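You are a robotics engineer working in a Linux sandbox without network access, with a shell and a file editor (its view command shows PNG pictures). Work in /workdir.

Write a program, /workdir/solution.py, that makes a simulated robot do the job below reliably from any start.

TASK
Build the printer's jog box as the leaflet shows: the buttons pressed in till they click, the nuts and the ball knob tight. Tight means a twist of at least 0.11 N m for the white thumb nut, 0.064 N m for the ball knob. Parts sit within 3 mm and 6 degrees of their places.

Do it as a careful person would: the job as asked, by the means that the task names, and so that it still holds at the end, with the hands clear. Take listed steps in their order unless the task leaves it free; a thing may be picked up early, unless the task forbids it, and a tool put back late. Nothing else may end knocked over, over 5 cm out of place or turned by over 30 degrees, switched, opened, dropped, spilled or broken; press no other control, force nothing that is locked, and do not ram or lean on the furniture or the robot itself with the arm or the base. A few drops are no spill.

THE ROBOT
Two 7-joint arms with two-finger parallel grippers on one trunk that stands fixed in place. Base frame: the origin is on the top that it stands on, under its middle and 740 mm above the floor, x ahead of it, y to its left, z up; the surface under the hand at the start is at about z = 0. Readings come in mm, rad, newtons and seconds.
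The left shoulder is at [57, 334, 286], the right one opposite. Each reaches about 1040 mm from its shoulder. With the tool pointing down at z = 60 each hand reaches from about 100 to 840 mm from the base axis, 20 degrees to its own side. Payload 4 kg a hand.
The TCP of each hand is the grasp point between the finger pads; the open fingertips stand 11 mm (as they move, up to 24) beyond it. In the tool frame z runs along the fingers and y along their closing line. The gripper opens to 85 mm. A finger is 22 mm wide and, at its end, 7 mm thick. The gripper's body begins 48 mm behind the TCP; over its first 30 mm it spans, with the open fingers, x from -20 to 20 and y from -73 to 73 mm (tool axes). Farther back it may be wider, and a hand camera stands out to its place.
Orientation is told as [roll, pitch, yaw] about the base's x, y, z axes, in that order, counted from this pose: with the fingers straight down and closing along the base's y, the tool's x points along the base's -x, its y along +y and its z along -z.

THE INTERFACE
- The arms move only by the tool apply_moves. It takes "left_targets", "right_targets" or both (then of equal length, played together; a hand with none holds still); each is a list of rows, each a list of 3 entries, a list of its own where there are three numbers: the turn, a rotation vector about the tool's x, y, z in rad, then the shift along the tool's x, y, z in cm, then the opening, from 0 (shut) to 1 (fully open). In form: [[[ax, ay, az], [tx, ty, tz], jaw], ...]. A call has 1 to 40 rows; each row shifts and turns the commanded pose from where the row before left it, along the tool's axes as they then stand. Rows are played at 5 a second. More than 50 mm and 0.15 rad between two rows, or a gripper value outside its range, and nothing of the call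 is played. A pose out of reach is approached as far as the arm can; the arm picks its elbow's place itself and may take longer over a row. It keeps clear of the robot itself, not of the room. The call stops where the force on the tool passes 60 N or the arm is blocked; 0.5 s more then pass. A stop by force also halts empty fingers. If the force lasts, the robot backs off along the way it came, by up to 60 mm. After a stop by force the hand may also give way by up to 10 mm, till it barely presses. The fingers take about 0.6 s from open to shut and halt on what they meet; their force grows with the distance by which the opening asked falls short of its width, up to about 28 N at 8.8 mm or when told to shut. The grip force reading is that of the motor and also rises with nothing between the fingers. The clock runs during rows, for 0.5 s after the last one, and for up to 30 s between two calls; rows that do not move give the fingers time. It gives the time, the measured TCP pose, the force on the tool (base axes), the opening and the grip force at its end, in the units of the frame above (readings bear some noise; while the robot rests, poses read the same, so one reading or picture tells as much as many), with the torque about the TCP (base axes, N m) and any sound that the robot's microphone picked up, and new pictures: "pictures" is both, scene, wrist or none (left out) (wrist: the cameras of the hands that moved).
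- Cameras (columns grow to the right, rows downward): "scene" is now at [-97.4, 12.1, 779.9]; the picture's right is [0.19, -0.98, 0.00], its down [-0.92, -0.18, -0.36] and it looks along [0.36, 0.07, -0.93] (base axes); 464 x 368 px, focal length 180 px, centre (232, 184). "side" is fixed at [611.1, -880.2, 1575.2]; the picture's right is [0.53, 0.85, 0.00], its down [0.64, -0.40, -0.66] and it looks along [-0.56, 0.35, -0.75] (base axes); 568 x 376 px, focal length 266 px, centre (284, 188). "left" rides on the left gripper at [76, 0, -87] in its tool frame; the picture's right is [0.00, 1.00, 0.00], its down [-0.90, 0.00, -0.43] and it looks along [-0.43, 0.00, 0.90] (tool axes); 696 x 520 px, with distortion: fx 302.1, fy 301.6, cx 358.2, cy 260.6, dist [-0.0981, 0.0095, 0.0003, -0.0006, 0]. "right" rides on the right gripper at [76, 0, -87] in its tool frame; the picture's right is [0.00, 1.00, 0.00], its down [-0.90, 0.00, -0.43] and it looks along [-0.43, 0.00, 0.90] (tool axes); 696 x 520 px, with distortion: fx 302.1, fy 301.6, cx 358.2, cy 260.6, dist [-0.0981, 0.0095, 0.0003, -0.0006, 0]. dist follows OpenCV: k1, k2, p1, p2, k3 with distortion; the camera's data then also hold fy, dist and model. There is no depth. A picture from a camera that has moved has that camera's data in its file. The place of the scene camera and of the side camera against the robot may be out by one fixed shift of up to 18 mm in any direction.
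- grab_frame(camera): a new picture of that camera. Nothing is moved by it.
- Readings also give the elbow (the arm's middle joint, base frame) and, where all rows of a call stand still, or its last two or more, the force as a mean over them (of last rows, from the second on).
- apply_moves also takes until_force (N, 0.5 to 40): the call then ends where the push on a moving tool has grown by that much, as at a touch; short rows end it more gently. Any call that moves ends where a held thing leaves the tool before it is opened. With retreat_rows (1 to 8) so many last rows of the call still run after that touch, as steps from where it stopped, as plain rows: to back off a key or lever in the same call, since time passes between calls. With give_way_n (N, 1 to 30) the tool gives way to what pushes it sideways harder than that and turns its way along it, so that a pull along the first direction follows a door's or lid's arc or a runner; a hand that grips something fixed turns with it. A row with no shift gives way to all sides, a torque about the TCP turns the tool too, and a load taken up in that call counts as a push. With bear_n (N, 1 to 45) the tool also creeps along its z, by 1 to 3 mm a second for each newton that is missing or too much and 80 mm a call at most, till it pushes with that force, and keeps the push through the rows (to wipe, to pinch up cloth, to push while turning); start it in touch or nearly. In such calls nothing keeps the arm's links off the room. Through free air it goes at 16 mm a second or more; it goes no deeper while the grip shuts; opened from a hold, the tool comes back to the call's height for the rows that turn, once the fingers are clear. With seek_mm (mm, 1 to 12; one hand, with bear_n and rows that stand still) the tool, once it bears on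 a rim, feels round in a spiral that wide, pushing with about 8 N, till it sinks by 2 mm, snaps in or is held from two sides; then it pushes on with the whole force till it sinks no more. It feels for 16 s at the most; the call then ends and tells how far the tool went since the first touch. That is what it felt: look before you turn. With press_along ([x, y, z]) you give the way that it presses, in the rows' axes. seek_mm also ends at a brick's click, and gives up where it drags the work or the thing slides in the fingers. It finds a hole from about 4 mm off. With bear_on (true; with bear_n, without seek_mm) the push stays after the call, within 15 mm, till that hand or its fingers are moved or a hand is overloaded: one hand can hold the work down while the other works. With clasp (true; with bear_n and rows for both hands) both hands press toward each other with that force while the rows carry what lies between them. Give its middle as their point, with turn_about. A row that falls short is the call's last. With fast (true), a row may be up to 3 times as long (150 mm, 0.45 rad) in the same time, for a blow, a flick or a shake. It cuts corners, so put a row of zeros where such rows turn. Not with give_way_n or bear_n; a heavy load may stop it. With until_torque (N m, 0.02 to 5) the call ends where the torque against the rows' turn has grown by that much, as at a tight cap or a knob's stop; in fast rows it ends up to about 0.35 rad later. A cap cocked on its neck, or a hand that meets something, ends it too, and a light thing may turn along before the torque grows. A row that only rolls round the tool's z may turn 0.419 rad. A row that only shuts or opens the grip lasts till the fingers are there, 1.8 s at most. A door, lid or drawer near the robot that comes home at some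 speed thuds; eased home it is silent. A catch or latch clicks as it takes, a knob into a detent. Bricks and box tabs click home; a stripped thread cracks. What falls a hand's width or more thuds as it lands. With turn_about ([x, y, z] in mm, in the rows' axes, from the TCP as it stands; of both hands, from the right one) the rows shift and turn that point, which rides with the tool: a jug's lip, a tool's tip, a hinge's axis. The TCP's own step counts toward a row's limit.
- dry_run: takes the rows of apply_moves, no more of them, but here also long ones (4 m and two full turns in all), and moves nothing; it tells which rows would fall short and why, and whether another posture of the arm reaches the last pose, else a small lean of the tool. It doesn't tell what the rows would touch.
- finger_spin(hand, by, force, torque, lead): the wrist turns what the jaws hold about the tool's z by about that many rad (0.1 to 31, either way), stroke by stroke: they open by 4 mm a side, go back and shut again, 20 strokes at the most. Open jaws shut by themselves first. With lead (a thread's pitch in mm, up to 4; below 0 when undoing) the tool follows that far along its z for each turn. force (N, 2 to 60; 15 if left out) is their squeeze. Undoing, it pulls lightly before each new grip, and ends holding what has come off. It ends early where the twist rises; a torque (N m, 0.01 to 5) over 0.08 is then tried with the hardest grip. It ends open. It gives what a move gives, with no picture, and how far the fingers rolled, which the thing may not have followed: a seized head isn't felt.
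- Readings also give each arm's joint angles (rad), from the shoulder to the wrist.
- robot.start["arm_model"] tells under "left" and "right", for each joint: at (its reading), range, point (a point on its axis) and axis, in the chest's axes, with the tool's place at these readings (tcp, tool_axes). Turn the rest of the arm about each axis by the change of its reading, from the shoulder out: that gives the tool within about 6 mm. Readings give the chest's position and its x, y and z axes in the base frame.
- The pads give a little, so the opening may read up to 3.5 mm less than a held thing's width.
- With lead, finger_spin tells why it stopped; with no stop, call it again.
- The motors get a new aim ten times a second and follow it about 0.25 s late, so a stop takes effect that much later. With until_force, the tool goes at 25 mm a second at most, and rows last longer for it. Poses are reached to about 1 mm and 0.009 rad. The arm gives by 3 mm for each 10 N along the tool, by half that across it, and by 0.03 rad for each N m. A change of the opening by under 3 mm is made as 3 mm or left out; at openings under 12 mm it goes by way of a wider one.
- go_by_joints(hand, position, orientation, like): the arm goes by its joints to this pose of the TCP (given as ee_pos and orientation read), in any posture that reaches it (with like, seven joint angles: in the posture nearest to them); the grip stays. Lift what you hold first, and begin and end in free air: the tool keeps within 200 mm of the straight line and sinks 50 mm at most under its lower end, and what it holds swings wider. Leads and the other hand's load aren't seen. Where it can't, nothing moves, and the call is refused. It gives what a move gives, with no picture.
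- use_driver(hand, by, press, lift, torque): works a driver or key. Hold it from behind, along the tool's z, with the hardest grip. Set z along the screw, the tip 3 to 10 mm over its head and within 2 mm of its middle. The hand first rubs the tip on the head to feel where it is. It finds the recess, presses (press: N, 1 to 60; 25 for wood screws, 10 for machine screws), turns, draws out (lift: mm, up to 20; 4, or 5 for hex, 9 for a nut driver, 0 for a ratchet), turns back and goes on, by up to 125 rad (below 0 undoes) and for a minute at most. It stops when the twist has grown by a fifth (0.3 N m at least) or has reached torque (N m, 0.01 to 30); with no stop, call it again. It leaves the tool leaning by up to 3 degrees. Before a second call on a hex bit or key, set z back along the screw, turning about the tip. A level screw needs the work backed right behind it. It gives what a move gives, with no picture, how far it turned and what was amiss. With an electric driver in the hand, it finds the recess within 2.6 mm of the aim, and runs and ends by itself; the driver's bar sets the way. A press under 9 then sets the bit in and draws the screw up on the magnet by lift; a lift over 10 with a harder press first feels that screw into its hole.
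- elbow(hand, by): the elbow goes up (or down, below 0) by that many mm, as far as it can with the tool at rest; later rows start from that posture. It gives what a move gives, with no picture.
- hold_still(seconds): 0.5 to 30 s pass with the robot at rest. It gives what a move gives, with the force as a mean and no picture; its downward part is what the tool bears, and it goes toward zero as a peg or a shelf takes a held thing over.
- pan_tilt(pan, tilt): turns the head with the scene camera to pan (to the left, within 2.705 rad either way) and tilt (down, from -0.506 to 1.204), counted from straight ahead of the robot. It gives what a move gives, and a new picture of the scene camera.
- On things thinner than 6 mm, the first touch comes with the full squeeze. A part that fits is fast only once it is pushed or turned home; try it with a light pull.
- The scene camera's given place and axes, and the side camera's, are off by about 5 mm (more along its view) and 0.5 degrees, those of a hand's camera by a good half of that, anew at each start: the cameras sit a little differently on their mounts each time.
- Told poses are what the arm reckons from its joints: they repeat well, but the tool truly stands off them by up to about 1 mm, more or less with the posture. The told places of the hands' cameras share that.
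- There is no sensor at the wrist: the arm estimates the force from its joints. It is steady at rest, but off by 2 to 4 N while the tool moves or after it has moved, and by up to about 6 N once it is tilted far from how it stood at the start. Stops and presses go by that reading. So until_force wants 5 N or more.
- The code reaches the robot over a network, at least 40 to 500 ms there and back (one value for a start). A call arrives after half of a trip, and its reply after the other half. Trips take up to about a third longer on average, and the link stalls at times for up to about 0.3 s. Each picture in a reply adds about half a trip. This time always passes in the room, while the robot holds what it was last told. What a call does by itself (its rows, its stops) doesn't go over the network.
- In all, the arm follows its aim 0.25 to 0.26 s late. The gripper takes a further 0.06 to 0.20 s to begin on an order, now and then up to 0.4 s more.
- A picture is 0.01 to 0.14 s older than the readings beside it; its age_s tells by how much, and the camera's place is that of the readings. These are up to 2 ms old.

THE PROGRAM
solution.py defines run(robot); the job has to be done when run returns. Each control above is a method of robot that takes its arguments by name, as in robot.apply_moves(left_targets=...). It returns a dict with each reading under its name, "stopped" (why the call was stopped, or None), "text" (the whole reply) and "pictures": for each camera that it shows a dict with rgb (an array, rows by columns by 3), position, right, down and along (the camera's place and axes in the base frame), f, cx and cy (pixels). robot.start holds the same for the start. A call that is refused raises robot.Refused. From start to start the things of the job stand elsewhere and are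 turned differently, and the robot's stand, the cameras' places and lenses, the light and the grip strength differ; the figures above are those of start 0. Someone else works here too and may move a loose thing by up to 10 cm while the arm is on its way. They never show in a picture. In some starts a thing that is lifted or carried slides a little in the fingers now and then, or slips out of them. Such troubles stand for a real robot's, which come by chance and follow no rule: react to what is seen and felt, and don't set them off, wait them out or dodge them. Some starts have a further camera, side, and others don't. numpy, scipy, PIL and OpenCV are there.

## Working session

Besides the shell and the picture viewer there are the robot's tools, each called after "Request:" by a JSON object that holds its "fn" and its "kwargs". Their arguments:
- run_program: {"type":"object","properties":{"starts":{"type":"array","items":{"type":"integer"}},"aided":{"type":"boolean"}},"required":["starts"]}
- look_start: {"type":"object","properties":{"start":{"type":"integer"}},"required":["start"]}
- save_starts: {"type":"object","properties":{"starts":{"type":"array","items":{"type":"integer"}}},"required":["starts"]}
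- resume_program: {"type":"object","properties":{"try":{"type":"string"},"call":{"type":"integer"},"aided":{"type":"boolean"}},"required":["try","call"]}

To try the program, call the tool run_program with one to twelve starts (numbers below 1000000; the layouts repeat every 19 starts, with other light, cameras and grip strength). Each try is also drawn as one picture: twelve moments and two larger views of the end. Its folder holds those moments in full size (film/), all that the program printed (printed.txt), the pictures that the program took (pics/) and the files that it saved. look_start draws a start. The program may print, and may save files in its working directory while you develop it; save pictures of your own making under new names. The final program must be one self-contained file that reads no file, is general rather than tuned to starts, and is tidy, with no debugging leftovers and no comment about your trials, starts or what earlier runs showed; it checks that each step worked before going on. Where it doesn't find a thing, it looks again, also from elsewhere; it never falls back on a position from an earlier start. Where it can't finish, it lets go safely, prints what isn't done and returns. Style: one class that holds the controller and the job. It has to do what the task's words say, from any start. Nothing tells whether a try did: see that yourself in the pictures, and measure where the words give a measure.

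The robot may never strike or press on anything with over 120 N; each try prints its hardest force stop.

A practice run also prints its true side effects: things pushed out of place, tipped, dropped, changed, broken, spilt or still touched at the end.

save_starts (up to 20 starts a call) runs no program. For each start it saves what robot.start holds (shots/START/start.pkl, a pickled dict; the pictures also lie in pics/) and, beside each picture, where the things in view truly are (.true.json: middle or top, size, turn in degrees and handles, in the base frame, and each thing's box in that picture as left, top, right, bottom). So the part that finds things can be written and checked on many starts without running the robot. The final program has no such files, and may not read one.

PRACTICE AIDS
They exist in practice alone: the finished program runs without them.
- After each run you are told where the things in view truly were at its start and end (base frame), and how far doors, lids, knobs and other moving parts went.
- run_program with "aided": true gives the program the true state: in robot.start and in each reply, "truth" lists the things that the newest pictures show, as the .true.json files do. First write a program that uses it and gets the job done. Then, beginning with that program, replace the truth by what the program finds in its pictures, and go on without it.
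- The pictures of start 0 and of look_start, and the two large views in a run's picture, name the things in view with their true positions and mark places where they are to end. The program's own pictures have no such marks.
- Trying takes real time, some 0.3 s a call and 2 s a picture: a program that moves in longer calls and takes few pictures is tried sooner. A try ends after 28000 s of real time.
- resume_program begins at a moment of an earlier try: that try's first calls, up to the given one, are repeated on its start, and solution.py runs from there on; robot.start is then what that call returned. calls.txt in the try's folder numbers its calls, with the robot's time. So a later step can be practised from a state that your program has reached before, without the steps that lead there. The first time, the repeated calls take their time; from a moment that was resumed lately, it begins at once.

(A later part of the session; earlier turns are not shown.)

```bash
cd /workdir; sed -n 285,550p src/f_job.py
```

```text
        place, views = self.case.pose[:3, 3], []
        rolls = np.array([-2.1, -0.7, 0.7, 2.1]) * (-1 if self.readings[hand + '_joint angles'][6] > 0 else 1)
        for roll, height in zip(rolls, (170, 120, 120, 170)):
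            yaw = np.pi + heading(place - shoulder(hand)) - SIDES[hand] * roll
            if self.travel(frame(place + height * Z, downward(yaw))):
                views.append(self.look())

        def scene(numbers):
            pose = nudge(self.case.pose, numbers[6:9] * [1, 1, 0], numbers[8] * Z)
            return [(self.case.body, pose, changed(view, pose=view.told @ offset(numbers))) for view in views]

        numbers = fit(scene, [3, 3, 3, 0.005, 0.005, 0.005, 4, 4, 0.03], (14, 10, 7, 5, 3, 2, 2), most=600)
        items = scene(numbers)
        if len(views) < 3 or edge_support(self.case.body, items[0][1], [view for _, _, view in items]) < 0.25:
            raise RuntimeError('the case was not made out')
        self.mounts[hand] = numbers[:6]
        self.set_case(items[0][1])

    def grounds(self, but=None):
        """Maps of the broad surfaces that a small part can lie on, and of all that it can lean on."""
        large = [thing for thing in self.things(but) if thing.kind in ('board', 'case', 'panel')]
        broad = cv2.morphologyEx(relief(large), cv2.MORPH_OPEN, np.ones((9, 9), np.uint8))
        return cv2.erode(broad, None), cv2.dilate(relief(large + self.fitted), None)

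    def list_parts(self, views):
        """Makes the list of small parts that are still to be fitted anew from these views."""
        wanted = [kind for kind, _, _ in STEPS[len(self.fitted):] if kind != 'panel']
        self.loose = [part for part in self.loose if part.kind == 'panel']
        grounds, views, found = self.grounds(), self.unblocked(views), []
        for kind in sorted(set(wanted)):
            how, body = KINDS[kind], self.shapes[kind]
            axes = tipped([0, 0.3, np.pi / 2], spins=(0, np.pi / 2)[:1 + (kind in ('radio', 'battery'))])
            places, strengths = blobs(views, body, how, grounds)
            for place, strength in zip(places[:12], strengths):
                showing = views_of(place, views)
                if showing and not self.taken(place):
                    pose = recognise(body, place, axes, showing, grounds, 0.15)
                    doubts = sum(norm((blank - place)[:2]) < 25 for blank in self.blanks)
                    score = likeness(body, pose, showing) * min(strength / 0.25, 1) / 2 ** doubts
                    found.append((score * (3 if kind == 'joystick' and score > 0.15 else 1), kind, pose))
        for score, kind, pose in sorted(found, key=lambda entry: -entry[0]):
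            if score > 0.04 and kind in wanted and not self.taken(carry(pose, self.shapes[kind].middle)):
                wanted.remove(kind)
                self.loose.append(self.thing(kind, pose))

    def taken(self, place, but=None):
        """Whether the robot itself or a known part stands at a place."""
        if any(norm(place[:2] - (x, y)) < radius for x, y, radius in COLUMNS):
            return True
        covered = any(part.kind == 'panel' for part in self.fitted)
        return any(norm((carry(part.pose, part.body.middle) - place) * [1, 1, 0.5]) < KINDS[part.kind].radius + 6
                   for part in self.loose + self.fitted
                   if part is not but and part.kind != 'panel' and not (covered and part.kind in ('radio', 'battery')))

    def examine(self, part):
        """Looks at a loose part closely and puts its kind and pose right; tells whether it is there."""
        if part.kind == 'panel':
            return self.examine_panel(part)
        there = False
        for count in (2, 3):
            pictures, expected = self.look_round(part, count), carry(part.pose, part.body.middle)
            views = self.unblocked(pictures, but=part)
            score, kind, pose = self.pick_out(part, views)
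            if score > 0.17:
                part.kind, part.body, part.pose, self.close_views = kind, self.shapes[kind], pose, views
                self.check_neighbours(part, pictures)
                there = score > 0.23 or count == 3
                if there and norm(carry(part.pose, part.body.middle) - expected) < 20 + 25 * (score > 0.33):
                    break
        return there

    def examine_panel(self, panel):
        for _ in range(2):
            views = self.close_views = self.unblocked(self.look_round(panel), but=panel)
            panel.pose = refine(panel.body, panel.pose, views, [4, 4, 2, 0.02, 0.02, 0.03], (10, 6, 4, 3, 2))
            if likeness(panel.body, panel.pose, views) > 0.42:
                return True
            xs, ys = panel.pose[:2, 3:] + np.arange(-100, 101, 50)
            poses = panel.pose, find_fallen(panel.body, views, xs, ys, self.grounds(but=panel))
            panel.pose = max(poses, key=lambda pose: likeness(panel.body, pose, views))
        return likeness(panel.body, panel.pose, self.close_views) > 0.25

    def pick_out(self, part, views):
        """What close views show where a part is expected, or round about: likeness, kind and pose."""
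        how, grounds, expected = KINDS[part.kind], self.grounds(), carry(part.pose, part.body.middle)
        places, strengths = blobs(views, part.body, how, grounds)
        places = [expected] + [place for place in places[strengths > 0.1] if 8 < norm((place - expected)[:2]) < 140]
        rivals = {kind for kind, _, _ in STEPS[len(self.fitted):] if KINDS[kind].paint == how.paint} | {part.kind}
        best = 0, None, None
        for place in [place for place in places if not self.taken(place, but=part)][:4]:
            for kind in sorted(rivals):
                pose, score = study(self.shapes[kind], KINDS[kind], place, grounds, views)
                score *= (1 if place is expected else 0.85) * (1 if kind == part.kind else 0.9)
                if score > best[0] and not self.taken(carry(pose, self.shapes[kind].middle), but=part):
                    best = score, kind, pose
            if best[0] > 0.3:
                break
        return best

    def check_neighbours(self, part, pictures):
        """Puts right the poses of the loose parts beside this one, which the fingers have to pass."""
        for other in self.loose:
            place = carry(other.pose, other.body.middle)
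            if other is not part and other.kind != 'panel' and norm((place - part.pose[:3, 3])[:2]) < 65:
                views = self.unblocked(pictures, but=other)
                pose, score = study(other.body, KINDS[other.kind], place, self.grounds(), views)
                if score > 0.23:
                    other.pose = pose

    def locate(self, kind):
        """A loose part of this kind, freshly looked at."""
        while True:
            alike = [part for part in self.loose if KINDS[part.kind].paint == KINDS[kind].paint]
            for part in sorted(alike, key=lambda part: (part.kind != kind, norm((part.pose - self.tool())[:3, 3]))):
                if not self.examine(part):
                    self.loose = [other for other in self.loose if other is not part]
                    self.blanks.append(part.pose[:3, 3])
                elif part.kind == kind:
                    return part
            self.search(kind)

    def search(self, kind):
        """Looks over the whole table and into the case again, from other places each time."""
        if self.searches == 5:
            raise RuntimeError('the part is nowhere to be seen')
        stations, self.searches = STATIONS[self.searches % 2], self.searches + 1
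        views = self.look_round(self.case) + self.survey(stations)
        (self.find_panel if kind == 'panel' else self.list_parts)(views)

    # ------------------------------------------------------------ picking up and putting down

    def pick(self, part, faces, grips, costs, rests):
        """Takes a part by the cheapest grip that lets it be set down in one of the rests; tells if there is one."""
        heights, tools = relief(self.things(but=part)), part.pose @ grips
        behind = -carry(invert(grips), part.body.corners)[..., 2].min(1)
        ways = list(itertools.product(SIDES, (14, 7)))
        room = {spare: crowding(tools, hand_probes(faces.width, faces.width + spare), heights) + 14 / spare
                for spare in (14, 7)}
        costs = np.where(behind < PALM - 4, costs, np.inf)
        costs = np.concatenate([costs + room[spare] + self.effort(hand, tools) for hand, spare in ways])
        probes, refusals = hand_probes(faces.width + 7), 0
        for choice in candidates(np.tile(tools, (4, 1, 1)), costs, 150, np.repeat([0, 1], 2 * len(tools))):
            (hand, spare), index = ways[choice // len(tools)], choice % len(tools)
            ends = rests @ squared(faces, grips[index])
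            ends = ends[self.strain(hand, ends) < 3]
            if refusals == 10 or not len(ends) or np.isinf(crowding(ends, probes, heights)).all():
                continue
            self.use(hand)
            if self.opening[hand] != faces.width + spare:
                self.set_opening(faces.width + spare)
            distance = min(behind[index] + fingertip(faces.width) + 10, 50)
            if self.travel(tools[index] @ frame(-distance * Z), beyond=[tools[index]]):
                self.grasp(part, faces, grips[index])
                return True
            refusals += 1
        return False

    def grasp(self, part, faces, grip):
        """From just over a part: makes sure that it is still there, goes down and closes on it."""
        views = self.unblocked([self.look()], but=part)
        spread = [2, 2, 0, 0, 0, 0.05] if tilt(part.pose) < 1e-3 else [2, 2, 2, 0.05, 0.05, 0.05]
        poses = [refine(part.body, part.pose, self.close_views + 2 * views, spread)]
        poses.append(refine(part.body, poses[0], views, [3, 3, 0, 0, 0, 0.03], (7, 5, 3, 2, 2)))
        supports = np.array([edge_support(part.body, pose, views) for pose in poses]) * [1, 0.75]
        part.pose = poses[supports.argmax()]
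        if supports.max() < 0.28:
            raise RuntimeError('the part is no longer there')
        self.close_at(part.pose @ grip, faces.width)
        miss = (invert(part.pose @ grip) @ self.tool())[:3, 3] * [1, 0, 1]
        part.grip, part.width = squared(faces, grip) @ frame(miss), faces.width
        self.held, self.lifted = part, True
        self.move(nudge(self.tool(), 15 * Z - 8 * self.tool()[:3, 2]), 8)

    def close_at(self, goal, width):
        """Feels its way down to a pose, and there closes the fingers on something of this width."""
        self.settle(goal @ frame(-8 * Z), np.array([fingertip(width) * Z]))
        self.move(goal, 3, until_force=8)
        arrived = norm((self.tool() - goal)[:3, 3]) < 3
        if arrived:
            self.set_opening(0)
        if not -4.5 < self.width() - width < 2.5:
            self.mishaps.append(goal)
            raise RuntimeError('the fingers did not close on the part' if arrived else 'the fingers met something')

    def rests(self, part, axes=np.eye(3)):
        """Poses in which a part can be set down on the board, within easy reach, and a cost for each."""
        if part.kind == 'panel':
            return self.board.pose[None] @ frame((67, 250, REST_TOP)), np.zeros(1)
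        spots = carry(self.board.pose, list(itertools.product(range(-110, 111, 22), range(-330, 331, 22), [BOARD_TOP])))
        room = clearance(widened(relief(self.things(but=part)), 0) < BOARD_TOP + 1)[cells(spots)]
        handy = np.all([norm((spots - shoulder(hand))[:, :2]) > 270 for hand in SIDES], 0) & (spots[:, 0] > 240)
        costs = np.maximum(65 - room, 0) / 10 + norm(spots - part.pose[:3, 3]) / 200
        costs = np.where(handy & (room > 38), costs, np.inf)
        best = np.argsort(costs)[:min(40, np.isfinite(costs).sum())]
        poses = centred(part.body, turn(np.outer(YAWS, Z)) @ axes, spots[best, None]).reshape(-1, 4, 4)
        return dropped(part.body, poses, self.grounds()[0]), np.repeat(costs[best], len(YAWS))

    def stand_up(self, part):
        """Sets a part that leans, lies or is hard to reach upright on the board, or at least nearer to that.

        An upturned part is laid on its side. One that cannot be turned where it lies is taken to where it can.
        """
        how, turns = KINDS[part.kind], [0 * X]
        if tilt(part.pose) > 0.7:
            turns += [how.lying * way for way in (X, -X, Y, -Y)[2 * (not how.length):]] + [np.pi * Y]
        self.reset(part, turns)

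    def right_ball(self):
        """A ball that has been let go may rest any way up: rolls it till its hole shows, and then turns that down."""
        for _ in range(6):
            ball = self.locate('ball')
            centre, tilts = carry(ball.pose, BALL_CENTRE * Z), [1.75, 1.4, 0]
            hole = find_hole(centre, self.close_views + self.look_round(ball, 4))
            if hole is not None:
                ball.pose = frame(centre, turn(swing(Z, -hole))) @ frame(-BALL_CENTRE * Z)
                tilts = [0, 0.25, 1.75, tilt(ball.pose)]
            if self.reset(ball, np.outer(tilts, Y)) and hole is not None and tilt(ball.pose) < 0.4:
                return
        raise RuntimeError('the ball does not stay upright')

    def reset(self, part, turns):
        """Sets a part on the board in the first of these turns from upright that the hand can manage, else drags it."""
        how = KINDS[part.kind]
        if not how.length:
            part.pose = frame(part.pose[:3, 3], turn(heading(part.pose[:3, 2]) * Z) @ turn(tilt(part.pose) * Y))
        for axes, faces in itertools.product(turn(turns), how.pinches):
            grips, costs = turning_grips(faces, part.pose, axes)
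            if len(grips) and self.pick(part, faces, grips, costs, self.rests(part, axes)[0]):
                self.put_down(axes)
                return True
        self.drag(part)
        return False

    def drag(self, part):
        """With a fingertip on it, draws a part that cannot be gripped toward where there is more room."""
        heights, middle = relief(self.things(but=part)), carry(part.pose, part.body.middle)
        spots = carry(part.pose, part.body.skin.spots)
        room, ways = clearance(widened(heights, 0) < spots[:, 2].min() + 4), turn(np.outer(YAWS, Z))[:, :, 0]
        way = ways[room[cells(middle + np.multiply.outer([10, 20, 30, 40], ways))].sum(0).argmax()]
        on_top = (spots[:, 2] > relief([part])[cells(spots)] - 1) & (part.body.skin.normals @ part.pose[2, :3] > 0.7)
        tools = touches(spots[on_top])
        tips = carry(tools, [fingertip(0) * Z])[:, 0]
        costs = crowding(tools, hand_probes(0), heights) + (norm(tips - middle) - 0.7 * (tips - middle) @ way) / 5
        self.use(min(SIDES, key=lambda hand: (costs + self.effort(hand, tools)).min()))
        self.set_opening(0)
        self.travel_to_best(nudge(tools, 15 * Z), costs, beyond=tools)
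        self.lower(22, 9, stride=2)
        self.move(nudge(self.tool(), 40 * way), 4, until_force=25)
        part.pose = nudge(part.pose, 30 * way)
        self.move(nudge(self.tool(), 30 * Z))

    def put_down(self, axes=np.eye(3)):
        """Sets the held part down on the board with these axes; if that is not upright, where it can be turned so."""
        part, heights = self.held, relief(self.things())
        poses, costs = self.rests(part, axes)
        tools, probes = poses @ part.grip, hand_probes(self.width() + 7)
        costs = costs + crowding(nudge(tools, 2 * Z), probes, heights)
        if axes[2, 2] < 0.9:
            middles, yaws = carry(poses, [part.body.middle])[:, 0], heading(poses[:, :3, 2].T)
            onward = [frame(middles + 8 * Z, downward(yaws + spin, pitch)) @ frame(-18 * Z)
                      for spin, pitch in ((0, 0.75), (np.pi, -0.75))]
            costs = costs + np.min([np.minimum(crowding(tools, probes, heights) + self.strain(hand, tools), 20)
                                    for tools in onward for hand in SIDES], 0)
        index = self.travel_to_best(nudge(tools, 14 * Z), costs, beyond=tools)
        self.lower(self.tool()[2, 3] - tools[index, 2, 3] + 4, stride=2)
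        self.release()
```

```bash
cd /workdir; cat dev/f12.py; cat dev/build.py; cat dev/hook.py
```

```text
import sys; sys.argv=sys.argv[:1]
from k5 import *
import vis
FAC=np.radians([0,48,75,105,138,168])
def one(seed):
    rng=np.random.default_rng(seed); J=Fake(seed%19,rng)
    for k,x,y in STEPS[:-1]:
        P=[t for t in J.loose if t.kind==k]
        if P: J.admit(P[0],J.seats(k,x,y)[0][0])
    ball=[t for t in J.loose if t.kind=='ball'][0]; J.loose=[ball]; J.close_views=[]; g=J.grounds()
    spot=np.r_[J.case.pose[:2,3]+rng.uniform(-1,1,2)*[200,350],0]
    true=Record(z=turn(rng.uniform(0,7)*Z)@turn(rng.choice(FAC)*Y)@Z)
    ball.pose=dropped(ball.body,frame(spot),g[1]); t0=np.degrees(np.arccos(true.z[2]))
    def locate(kind):
        c=carry(ball.pose,14.5*Z); ball.pose=dropped(ball.body,frame(c,turn(rng.uniform(0,7)*Z)),cv2.dilate(g[0],None)) if c[2]<40 else frame(c-14.5*Z); J.look_round(ball); return ball
    J.locate=locate
    vis.find_hole=lambda c,V: -true.z if true.z[2]<0.1 else None
    gr,rl=J.grasp,J.release
    def grasp(p,f,grip): true.local=(p.pose@grip)[:3,:3].T@true.z; gr(p,f,grip)
    def release():
        z=J.tool()[:3,:3]@true.local; a=FAC[abs(FAC-np.arccos(np.clip(z[2],-1,1))).argmin()]; true.z=turn(heading(z)*Z)@turn(a*Y)@Z; J.log.append('->%d'%round(np.degrees(a))); rl()
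    J.grasp,J.release=grasp,release
    try: J.right_ball()
    except RuntimeError as e: J.log.append('FAIL %s'%e)
    return '%d at %s tilt %.0f end %.0f: %s'%(seed,(spot-J.case.pose[:3,3])[:2].round(),t0,np.degrees(np.arccos(true.z[2])),' '.join(J.log))
for o in Pool(2).imap(one,range(24)): print(o,flush=True)
"""build.py final | build.py key=value ... (dev build); state=path embeds a step state"""
import sys,glob,base64,zlib,pickle
src=''.join(open(f).read() for f in sorted(glob.glob('/workdir/src/[a-z]_*.py')))
if sys.argv[1:]!=['final']:
    O={}
    for a in sys.argv[1:]:
        k,v=a.split('=')
        if k=='state':
            b=[pickle.load(open(f,'rb')) for f in v.split(',')]; print('resume at call',[d['n'] for d in b])
            for d in b: d['readings']={k:x for k,x in d['readings'].items() if k not in('truth','text')}
            v=base64.b64encode(zlib.compress(pickle.dumps(b))).decode()
        elif v.lstrip('-').isdigit(): v=int(v)
        O[k]=v
    src+='\nOPTS=%r\n'%O+open('/workdir/dev/hook.py').read()
compile(src,'solution.py','exec'); open('/workdir/solution.py','w').write(src); print(len(src.splitlines()),'lines')


# ================================================================ DEV HOOKS
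import pickle, time, traceback, base64, zlib, os
NAMES={'ball knob':'ball','battery block':'battery','black push button':'black button','dust collar':'collar','green push button':'green button','jog box case':'case','joystick unit':'joystick','radio module':'radio','stop button':'stop button','white push button':'white button','white thumb nut':'nut','yellow push button':'yellow button','button panel':'panel','jog box leaflet':'leaflet','jog box parts board':'board'}
LOG=open('log.txt','w')
def r1(a,n=1): return np.round(np.asarray(a,float),n).tolist()
def slim(t):
    return t and {k:v for k,v in vars(t).items() if k not in('body','views')}
PDROP={(431.0, 160.9): 0.15, (366.4, 82.5): 0.45, (516.8, 413.8): 0.65, (501.3, 209.7): 0.85, (503.4, 409.0): 1.0, (406.5, 213.7): 1.5}
class Dev(JogBoxBuilder):
    def __init__(s,robot):
        s.n=OPTS.get('n0',0); s.truth={}; s.depth=0; s.t0=time.time(); s.last_truth=[]
        super().__init__(robot)
    def say(s,*a):
        print('%4d %6.1f %4.0f %s '%(s.n,s.readings['t'],time.time()-s.t0,s.hand[0])+' '*s.depth+' '.join(str(x) for x in a),file=LOG,flush=True)
    def state(s):
        return dict(hand=s.hand,opening=dict(s.opening),mounts=dict(s.mounts),gains=dict(s.gains),blanks=list(s.blanks),n=s.n,
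            board=slim(s.board),leaflet=slim(s.leaflet),case=slim(s.case),loose=[slim(t) for t in s.loose],fitted=[slim(t) for t in s.fitted],
            held=next((i for i,t in enumerate(s.loose) if t is s.held),None),readings={k:v for k,v in s.readings.items() if k not in('pictures','arm_model')})
    def restore(s,d):
        mk=lambda t:t and Record(body=s.shapes[t['kind']],**t)
        for k in('hand','opening','mounts','gains','blanks','n'): setattr(s,k,d[k])
        for k in('board','leaflet','case'): setattr(s,k,mk(d[k]))
        s.loose=[mk(t) for t in d['loose']]; s.fitted=[mk(t) for t in d['fitted']]; s.held=None if d['held'] is None else s.loose[d['held']]
        s.readings=d['readings']
    def call(s,control,**k):
        s.n+=1
        if s.readings['t']>OPTS.get('cap',2700): raise TimeoutError('cap')
        r=super().call(control,**k)
        if r.get('truth'): s.last_truth=r['truth']
        if control=='dry_run' and 'short' in r['text']: s.say('DRY',r['text'][:200].replace('\n',' | '))
        if control=='go_by_joints': s.say('UNTWIST',s.readings[s.hand+'_joint angles'],r[s.hand+'_joint angles'])
        if control=='finger_spin': s.say('spin',{a:b for a,b in r.items() if not a.startswith(('left','right','chest','head','text','pictures','truth'))},'M',r[s.hand+'_moment'],r[s.hand+'_ee_pos'],r[s.hand+'_orientation'])
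        if control=='apply_moves':
            o={a:b for a,b in k.items() if 'targets' not in a}
            ex=[l for l in r['text'].split('\n') if l.startswith(('heard','the '))]
            if o or r['stopped'] or ex or OPTS.get('verbose'): s.say('mv',len(k[s.hand+'_targets']),o,r[s.hand+'_ee_pos'],r[s.hand+'_orientation'],'F',r[s.hand+'_ft_force'],'w',r[s.hand+'_grip_width'],(r['stopped'] or '')[:75],*ex)
        return r
    def look(s):
        v=super().look(); v.n=s.n
        pickle.dump(dict(n=s.n,hand=v.hand,tool=v.tool,width=v.width,truth=s.last_truth,state=s.state()),open('v%04d.pkl'%s.n,'wb'))
        return v
    def true(s,t,pose=None):
        pose=t.pose if pose is None else pose
        c=carry(pose,(t.body.corners.min(0)+t.body.corners.max(0))/2); me='%s %s tilt %.0f yaw %.1f low %.1f'%(t.kind,r1(c),np.degrees(tilt(pose)),np.degrees(heading(pose[:3,0])),carry(pose,t.body.corners)[:,2].min())
        T=[x for x in s.last_truth if NAMES.get(x['name'])==t.kind]
        if not T: return me
        x=min(T,key=lambda x:norm(c[:2]-x['centre'][:2]))
        return me+' | TRUE d%s tilt %s yaw %s z%s'%(r1(c-x['centre']),x.get('tilt'),x['yaw']+90,x['foot_top_z'])
    def settle(s,goal,points=np.zeros((1,3))):
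        n=s.n; super().settle(goal,points); s.say('settle',s.n-n,r1(carry(s.tool(),points)-carry(goal,points),2))
    def take_stock(s):
        super().take_stock()
        for h in SIDES: s.say('mount',h,r1(s.mounts[h][:3],2),r1(s.mounts[h][3:]*1e3))
    def list_parts(s,views):
        super().list_parts(views)
        for t in s.things(): s.say(' list',s.true(t))
    def examine(s,part):
        ok=super().examine(part); s.say('examined',ok,s.true(part),'like %.2f'%likeness(part.body,part.pose,s.close_views) if s.close_views else ''); return ok
    def grasp(s,part,faces,grip):
        s.say('grasp lean %.0f'%np.degrees(lean(part.pose@grip)),'rel %.0f'%np.degrees(lean(grip)),'w',faces.width,'open',s.opening[s.hand],'q',s.readings[s.hand+'_joint angles'],'pred %.2f'%posture(s.hand,s.tool())[0])
        try: super().grasp(part,faces,grip)
        finally: s.say('grasped',s.true(part),'w',s.width())
    def sight_part(s,view,*a):
        g=invert(s.held.grip); super().sight_part(view,*a)
        s.say('held',s.true(s.held,s.held_pose()),'slid',r1((invert(s.held.grip)-g)[:3,3],2),r1(turn_between(g,invert(s.held.grip))*1e3,0),'like %.2f'%likeness(s.held.body,s.held_pose(),[changed(view,blockers=[])]))
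    def sight_case(s,view,slack):
        c0=s.case.pose; c=super().sight_case(view,slack); b,seat=s.landmark()
        if c is None: s.say('case LOST',s.true(s.case))
        else: s.say('case',r1(c[:3,3],2),'moved',r1((c-c0)[:2,3],2),s.true(s.case).split('yaw',1)[1],'sup %.2f'%edge_support(b,c@seat,[view]))
        return c
    def sight_shaft(s,view,case):
        r=super().sight_shaft(view,case); s.say('shaft',r1(r,2)); return r
    def enter(s,part,seat,case):
        s.pecks=0; s.aim=(part,seat)
        try: ok=super().enter(part,seat,case)
        finally: s.aim=None
        s.say('ENTER',part.kind,ok,'pecks',s.pecks); return ok
    def lower(s,*a,**k):
        r=super().lower(*a,**k)
        if getattr(s,'aim',None):
            s.pecks+=1; d=invert(s.case.pose@s.aim[1])@s.held_pose(); e=s.tool()[:3,:3].T@(s.held_pose()-s.case.pose@s.aim[1])[:3,3]
            s.say('peck',s.pecks,'tool xy',r1(e[:2],2),'yaw',r1(heading(d[:3,0])*1e3,0),'over entry',r1(d[2,3]+s.aim[1][2,3]-KINDS[s.aim[0].kind].entry))
        return r
    def press(s,part,force):
        r=super().press(part,force); s.say('press',part.kind,r1(r[0]),r[1]); return r
    def screw(s,part):
        s.spun=part; 
        try: super().screw(part)
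        finally: s.spun=None
        s.yaws(part,'after')
    def yaws(s,part,note):
        T=[t for t in s.last_truth if NAMES.get(t['name'])==part.kind and norm(np.array(t['centre'][:2])-part.pose[:2,3])<15]; P=[t for t in s.last_truth if NAMES.get(t['name'])=='panel']
        s.say('YAW',part.kind,note,T and T[0]['yaw'],P and P[0]['yaw'],'q7',s.readings[s.hand+'_joint angles'][6],'tool',s.readings[s.hand+'_orientation'][2])
    def set_opening(s,o):
        if o==0 and getattr(s,'spun',None): s.look(); s.yaws(s.spun,'before')
        super().set_opening(o)
    def do_step(s,kind,x,y):
        pickle.dump(s.state(),open('step%02d.pkl'%len(s.fitted),'wb'))
        s.say('==== STEP',len(s.fitted),kind)
        super().do_step(kind,x,y)
    def let_go(s):
        t=traceback.format_exc().strip(); s.say('SETBACK',t.split('\n')[-1] if 'RuntimeError:' in t else t); super().let_go()
    def probe(s,part,way):
        how=KINDS[part.kind]; s.opening[s.hand]=how.width+10; G=plain_grips(how); tools=part.pose@G
        i=s.travel_to_best(nudge(tools,45*Z),crowding(tools,hand_probes(how.width+10),relief(s.things(but=part))))
        case=s.sight_case(s.look(),3); T0=[(t['name'][:9],t['yaw']) for t in s.last_truth if NAMES.get(t['name']) in(part.kind,'panel')]
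        s.settle(case@part.seat@G[i]); s.set_opening(0); z=[0,0,0]; out=[]; y0=s.tool()
        for k in range(12 if way>0 else 20):
            s.readings=s.call('apply_moves',**{s.hand+'_targets':[[[0,0,way*(0.02 if k<15 else 0.06)*(k>0)],z,0],[z,z,0],[z,z,0]]})
            out.append('%d:%d'%(-1e3*turn_between(y0,s.tool())[2],1e3*s.readings[s.hand+'_moment'][2]))
        s.set_opening(how.width+10); s.back_off(45); s.look()
        s.say('PROBE',part.kind,way,*out,T0,[(t['name'][:9],t['yaw']) for t in s.last_truth if NAMES.get(t['name']) in(part.kind,'panel')])
    def drag(s,part):
        s.say('DRAG',s.true(part)); super().drag(part)
    def salvage(s,*a):
        s.say('salvage?'); super().salvage(*a)
    def drop_test(s,step,rng,box):
        """fetch a part and let it fall over the case"""
        for _ in range(3):
            try:
                part=s.fetch(*step); how=KINDS[part.kind]
                spot=s.case.pose[:3,3]+[*box,SHAFT_TOP+12+rng.uniform(-25,0)*(len(s.fitted)<3)]
                poses=frame(spot,turn(rng.normal(size=3)*[.15,.15,0])@turn(np.outer(rng.uniform(0,7)+YAWS,Z)))
                s.travel_to_best(poses@part.grip); part.pose=dropped(part.body,s.held_pose(),s.grounds()[0]); s.held=None
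                s.set_opening(s.width()+20); s.say('DROPPED',part.kind,'at',r1(box)); s.mishaps=[]; return
            except SETBACKS: s.let_go()
    def approach(s,part,x,y):
        if part.kind=='panel' and getattr(s,'pdrop',None):
            f,s.pdrop=s.pdrop,None; a=s.held_pose(); b=nudge(s.case.pose,90*s.case.pose[:3,0])
            p=a.copy(); p[:2,3]=(a+min(f,1)*(b-a))[:2,3]-[max(f-1,0)*150,0]; p[2,3]=104
            s.travel(p@part.grip); part.pose=dropped(part.body,s.held_pose(),s.grounds()[0]); s.held=None
            s.set_opening(s.width()+12); s.say('DROPPED panel',f); raise RuntimeError('test drop')
        return super().approach(part,x,y)
    def turn_to(s,kind,axes):
        part=s.locate(kind); how=KINDS[kind]
        part.pose=frame(part.pose[:3,3],turn(heading(part.pose[:3,2])*Z)@turn(tilt(part.pose)*Y))
        for faces in how.pinches:
            grips,costs=turning_grips(faces,part.pose,axes)
            if len(grips) and s.pick(part,faces,grips,costs,s.rests(part,axes)[0]): s.put_down(axes); s.say('TURNED',kind); return
        s.say('NOT TURNED',kind)
    def let_fall(s,step,angle,height):
        part=s.fetch(*step); poses,costs=s.rests(part); spot=poses[costs.argmin(),:3,3]+height*Z
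        s.travel_to_best(frame(spot,turn(np.outer(YAWS,Z))@turn(-angle*Y)@DOWN@part.grip[:3,:3].T)@part.grip)
        part.pose=dropped(part.body,s.held_pose(),s.grounds()[0]); s.held=None
        s.set_opening(s.width()+20); s.say('DROPPED',part.kind,angle,height); s.back_off(30)
    def reset(s,part,turns):
        s.say('reset',part.kind,'from %.0f'%np.degrees(tilt(part.pose))); r=super().reset(part,turns); s.say('reset to %.0f'%np.degrees(tilt(part.pose)),r); return r
    def search(s,kind):
        s.say('SEARCH',kind,s.searches); super().search(kind)
    def stand_up(s,part):
        s.say('stand_up',part.kind); super().stand_up(part)

def torque_test(s,part,steps):
    how=KINDS[part.kind]; z=[0,0,0]
    def yaw(note):
        s.look(); T=[t for t in s.last_truth if NAMES.get(t['name'])==part.kind]; P=[t for t in s.last_truth if NAMES.get(t['name'])=='panel']
        t=min(T,key=lambda t:norm(np.array(t['centre'][:2])-part.pose[:2,3])) if T else None
        s.say('YAW',part.kind,note,t and t['yaw'],P and P[0]['yaw'],t and t['centre'])
    def step(a):
        s.readings=s.call('apply_moves',**{s.hand+'_targets':[[[0,0,a],z,0],[z,z,0],[z,z,0]]})
        return round(1e3*-turn_between(y0,s.tool())[2]),round(1e3*s.readings[s.hand+'_moment'][2])
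    def grab():
        s.close_at(s.go_over(part),how.width); s.call('hold_still',seconds=0.5)
    grab(); y0=s.tool(); yaw('start')
    for cycle in range(8):
        s.say('CURVE',part.kind,'undo',*['%d:%d'%step(-0.05) for _ in range(16 if cycle else 12)])
        s.say('CURVE',part.kind,'do',*['%d:%d'%step(0.05) for _ in range(16)])
    yaw('cycled +0.2')
    for torque in steps:
        s.set_opening(0)
        for _ in range(4): step(-0.3)
        s.set_opening(how.width+10); grab(); yaw('undone')
        s.readings=s.call('finger_spin',hand=s.hand,by=6,force=15,torque=torque,lead=1); s.opening[s.hand]=s.width()
        s.say(s.readings['text'].split('\n')[-2:]); yaw('torque %.3f'%torque); grab()
    s.set_opening(how.width+10); s.back_off(45)

def run(robot):
    d=Dev(robot)
    try:
        if 'state' in OPTS: d.restore(min(pickle.loads(zlib.decompress(base64.b64decode(OPTS['state']))),key=lambda b:abs(b['readings']['t']-robot.start['t'])))
        else: d.take_stock()
        if OPTS.get('mode')=='tidy':
            for part in list(d.loose):
                try:
                    if d.examine(part) and part.kind!='panel' and (tilt(part.pose)>1e-3 or min(norm((part.pose[:3,3]-shoulder(h))[:2]) for h in SIDES)<150):
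                        d.stand_up(part); d.examine(part)
                except RuntimeError as e: print(part.kind,e); d.let_go()
        elif OPTS.get('mode')=='flip':
            rng=np.random.default_rng(int(abs(robot.start['left_ee_pos'][0]*10))); step={s[0]:s for s in STEPS}
            for kind in ('nut',):
                try:
                    d.fetch(*step[kind]); d.put_down()
                    d.turn_to(kind,turn(np.pi/2*Y)); d.turn_to(kind,turn(np.pi*Y)); d.say('RECOVER',kind)
                    d.fetch(*step[kind]); d.sight_part(d.look()); d.put_down()
                except SETBACKS: d.let_go()
            d.lifted=False
            for angle,height in ((rng.uniform(.4,.8),rng.uniform(15,30)),(rng.uniform(0,.2),rng.uniform(30,50))):
                try: d.let_fall(step['ball'],angle,height)
                except SETBACKS: d.let_go()
            d.attempt(lambda:d.fetch(*step['ball']),3); d.sight_part(d.look()); d.put_down()
        elif OPTS.get('mode')=='torque':
            T=[p for p in d.fitted if KINDS[p.kind].torque]
            for part,steps in ((T[1],(.155,.155,.08,.11,.2,.2,.25,.3,.4,.6)),(T[2],(.09,.09,.05,.12,.155,.2,.3,.4))):
                try: torque_test(d,part,steps)
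                except RuntimeError: d.let_go()
        elif OPTS.get('mode')=='drop':
            rng=np.random.default_rng(int(abs(robot.start['left_ee_pos'][0]*10+d.case.pose[1,3])))
            for step,count in zip(STEPS[len(d.fitted):],eval(str(OPTS['drops']))):
                for k in range(count): d.drop_test(step,rng,rng.uniform(-1,1,2)*[48,92] if k<count-1 else np.array(step[1:])+rng.uniform(-1,1,2)*[35,12])
                d.do_step(*step)
        else:
            home=d.case.pose
            d.pdrop=OPTS.get('pdrop') and next((f for k,f in PDROP.items() if norm(np.array(k)-robot.start['left_ee_pos'][:2])<0.5),None)
            if d.pdrop: OPTS['until']=4
            for step in STEPS[len(d.fitted):OPTS.get('until',99)]: d.do_step(*step)
            if len(d.fitted)==len(STEPS):
                d.say('put_back',r1(home[:2,3]),r1(d.case.pose[:2,3])); d.attempt(lambda:d.put_back(home),3); d.say('final',d.true(d.case))
                if OPTS.get('probe'):
                    for part,way in zip([p for p in d.fitted if KINDS[p.kind].torque][::-1],(-1,-1,1)): d.probe(part,way)
        d.park()
    except Exception:
        d.say(traceback.format_exc()); print(traceback.format_exc()[-600:])
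    d.say('END')
```

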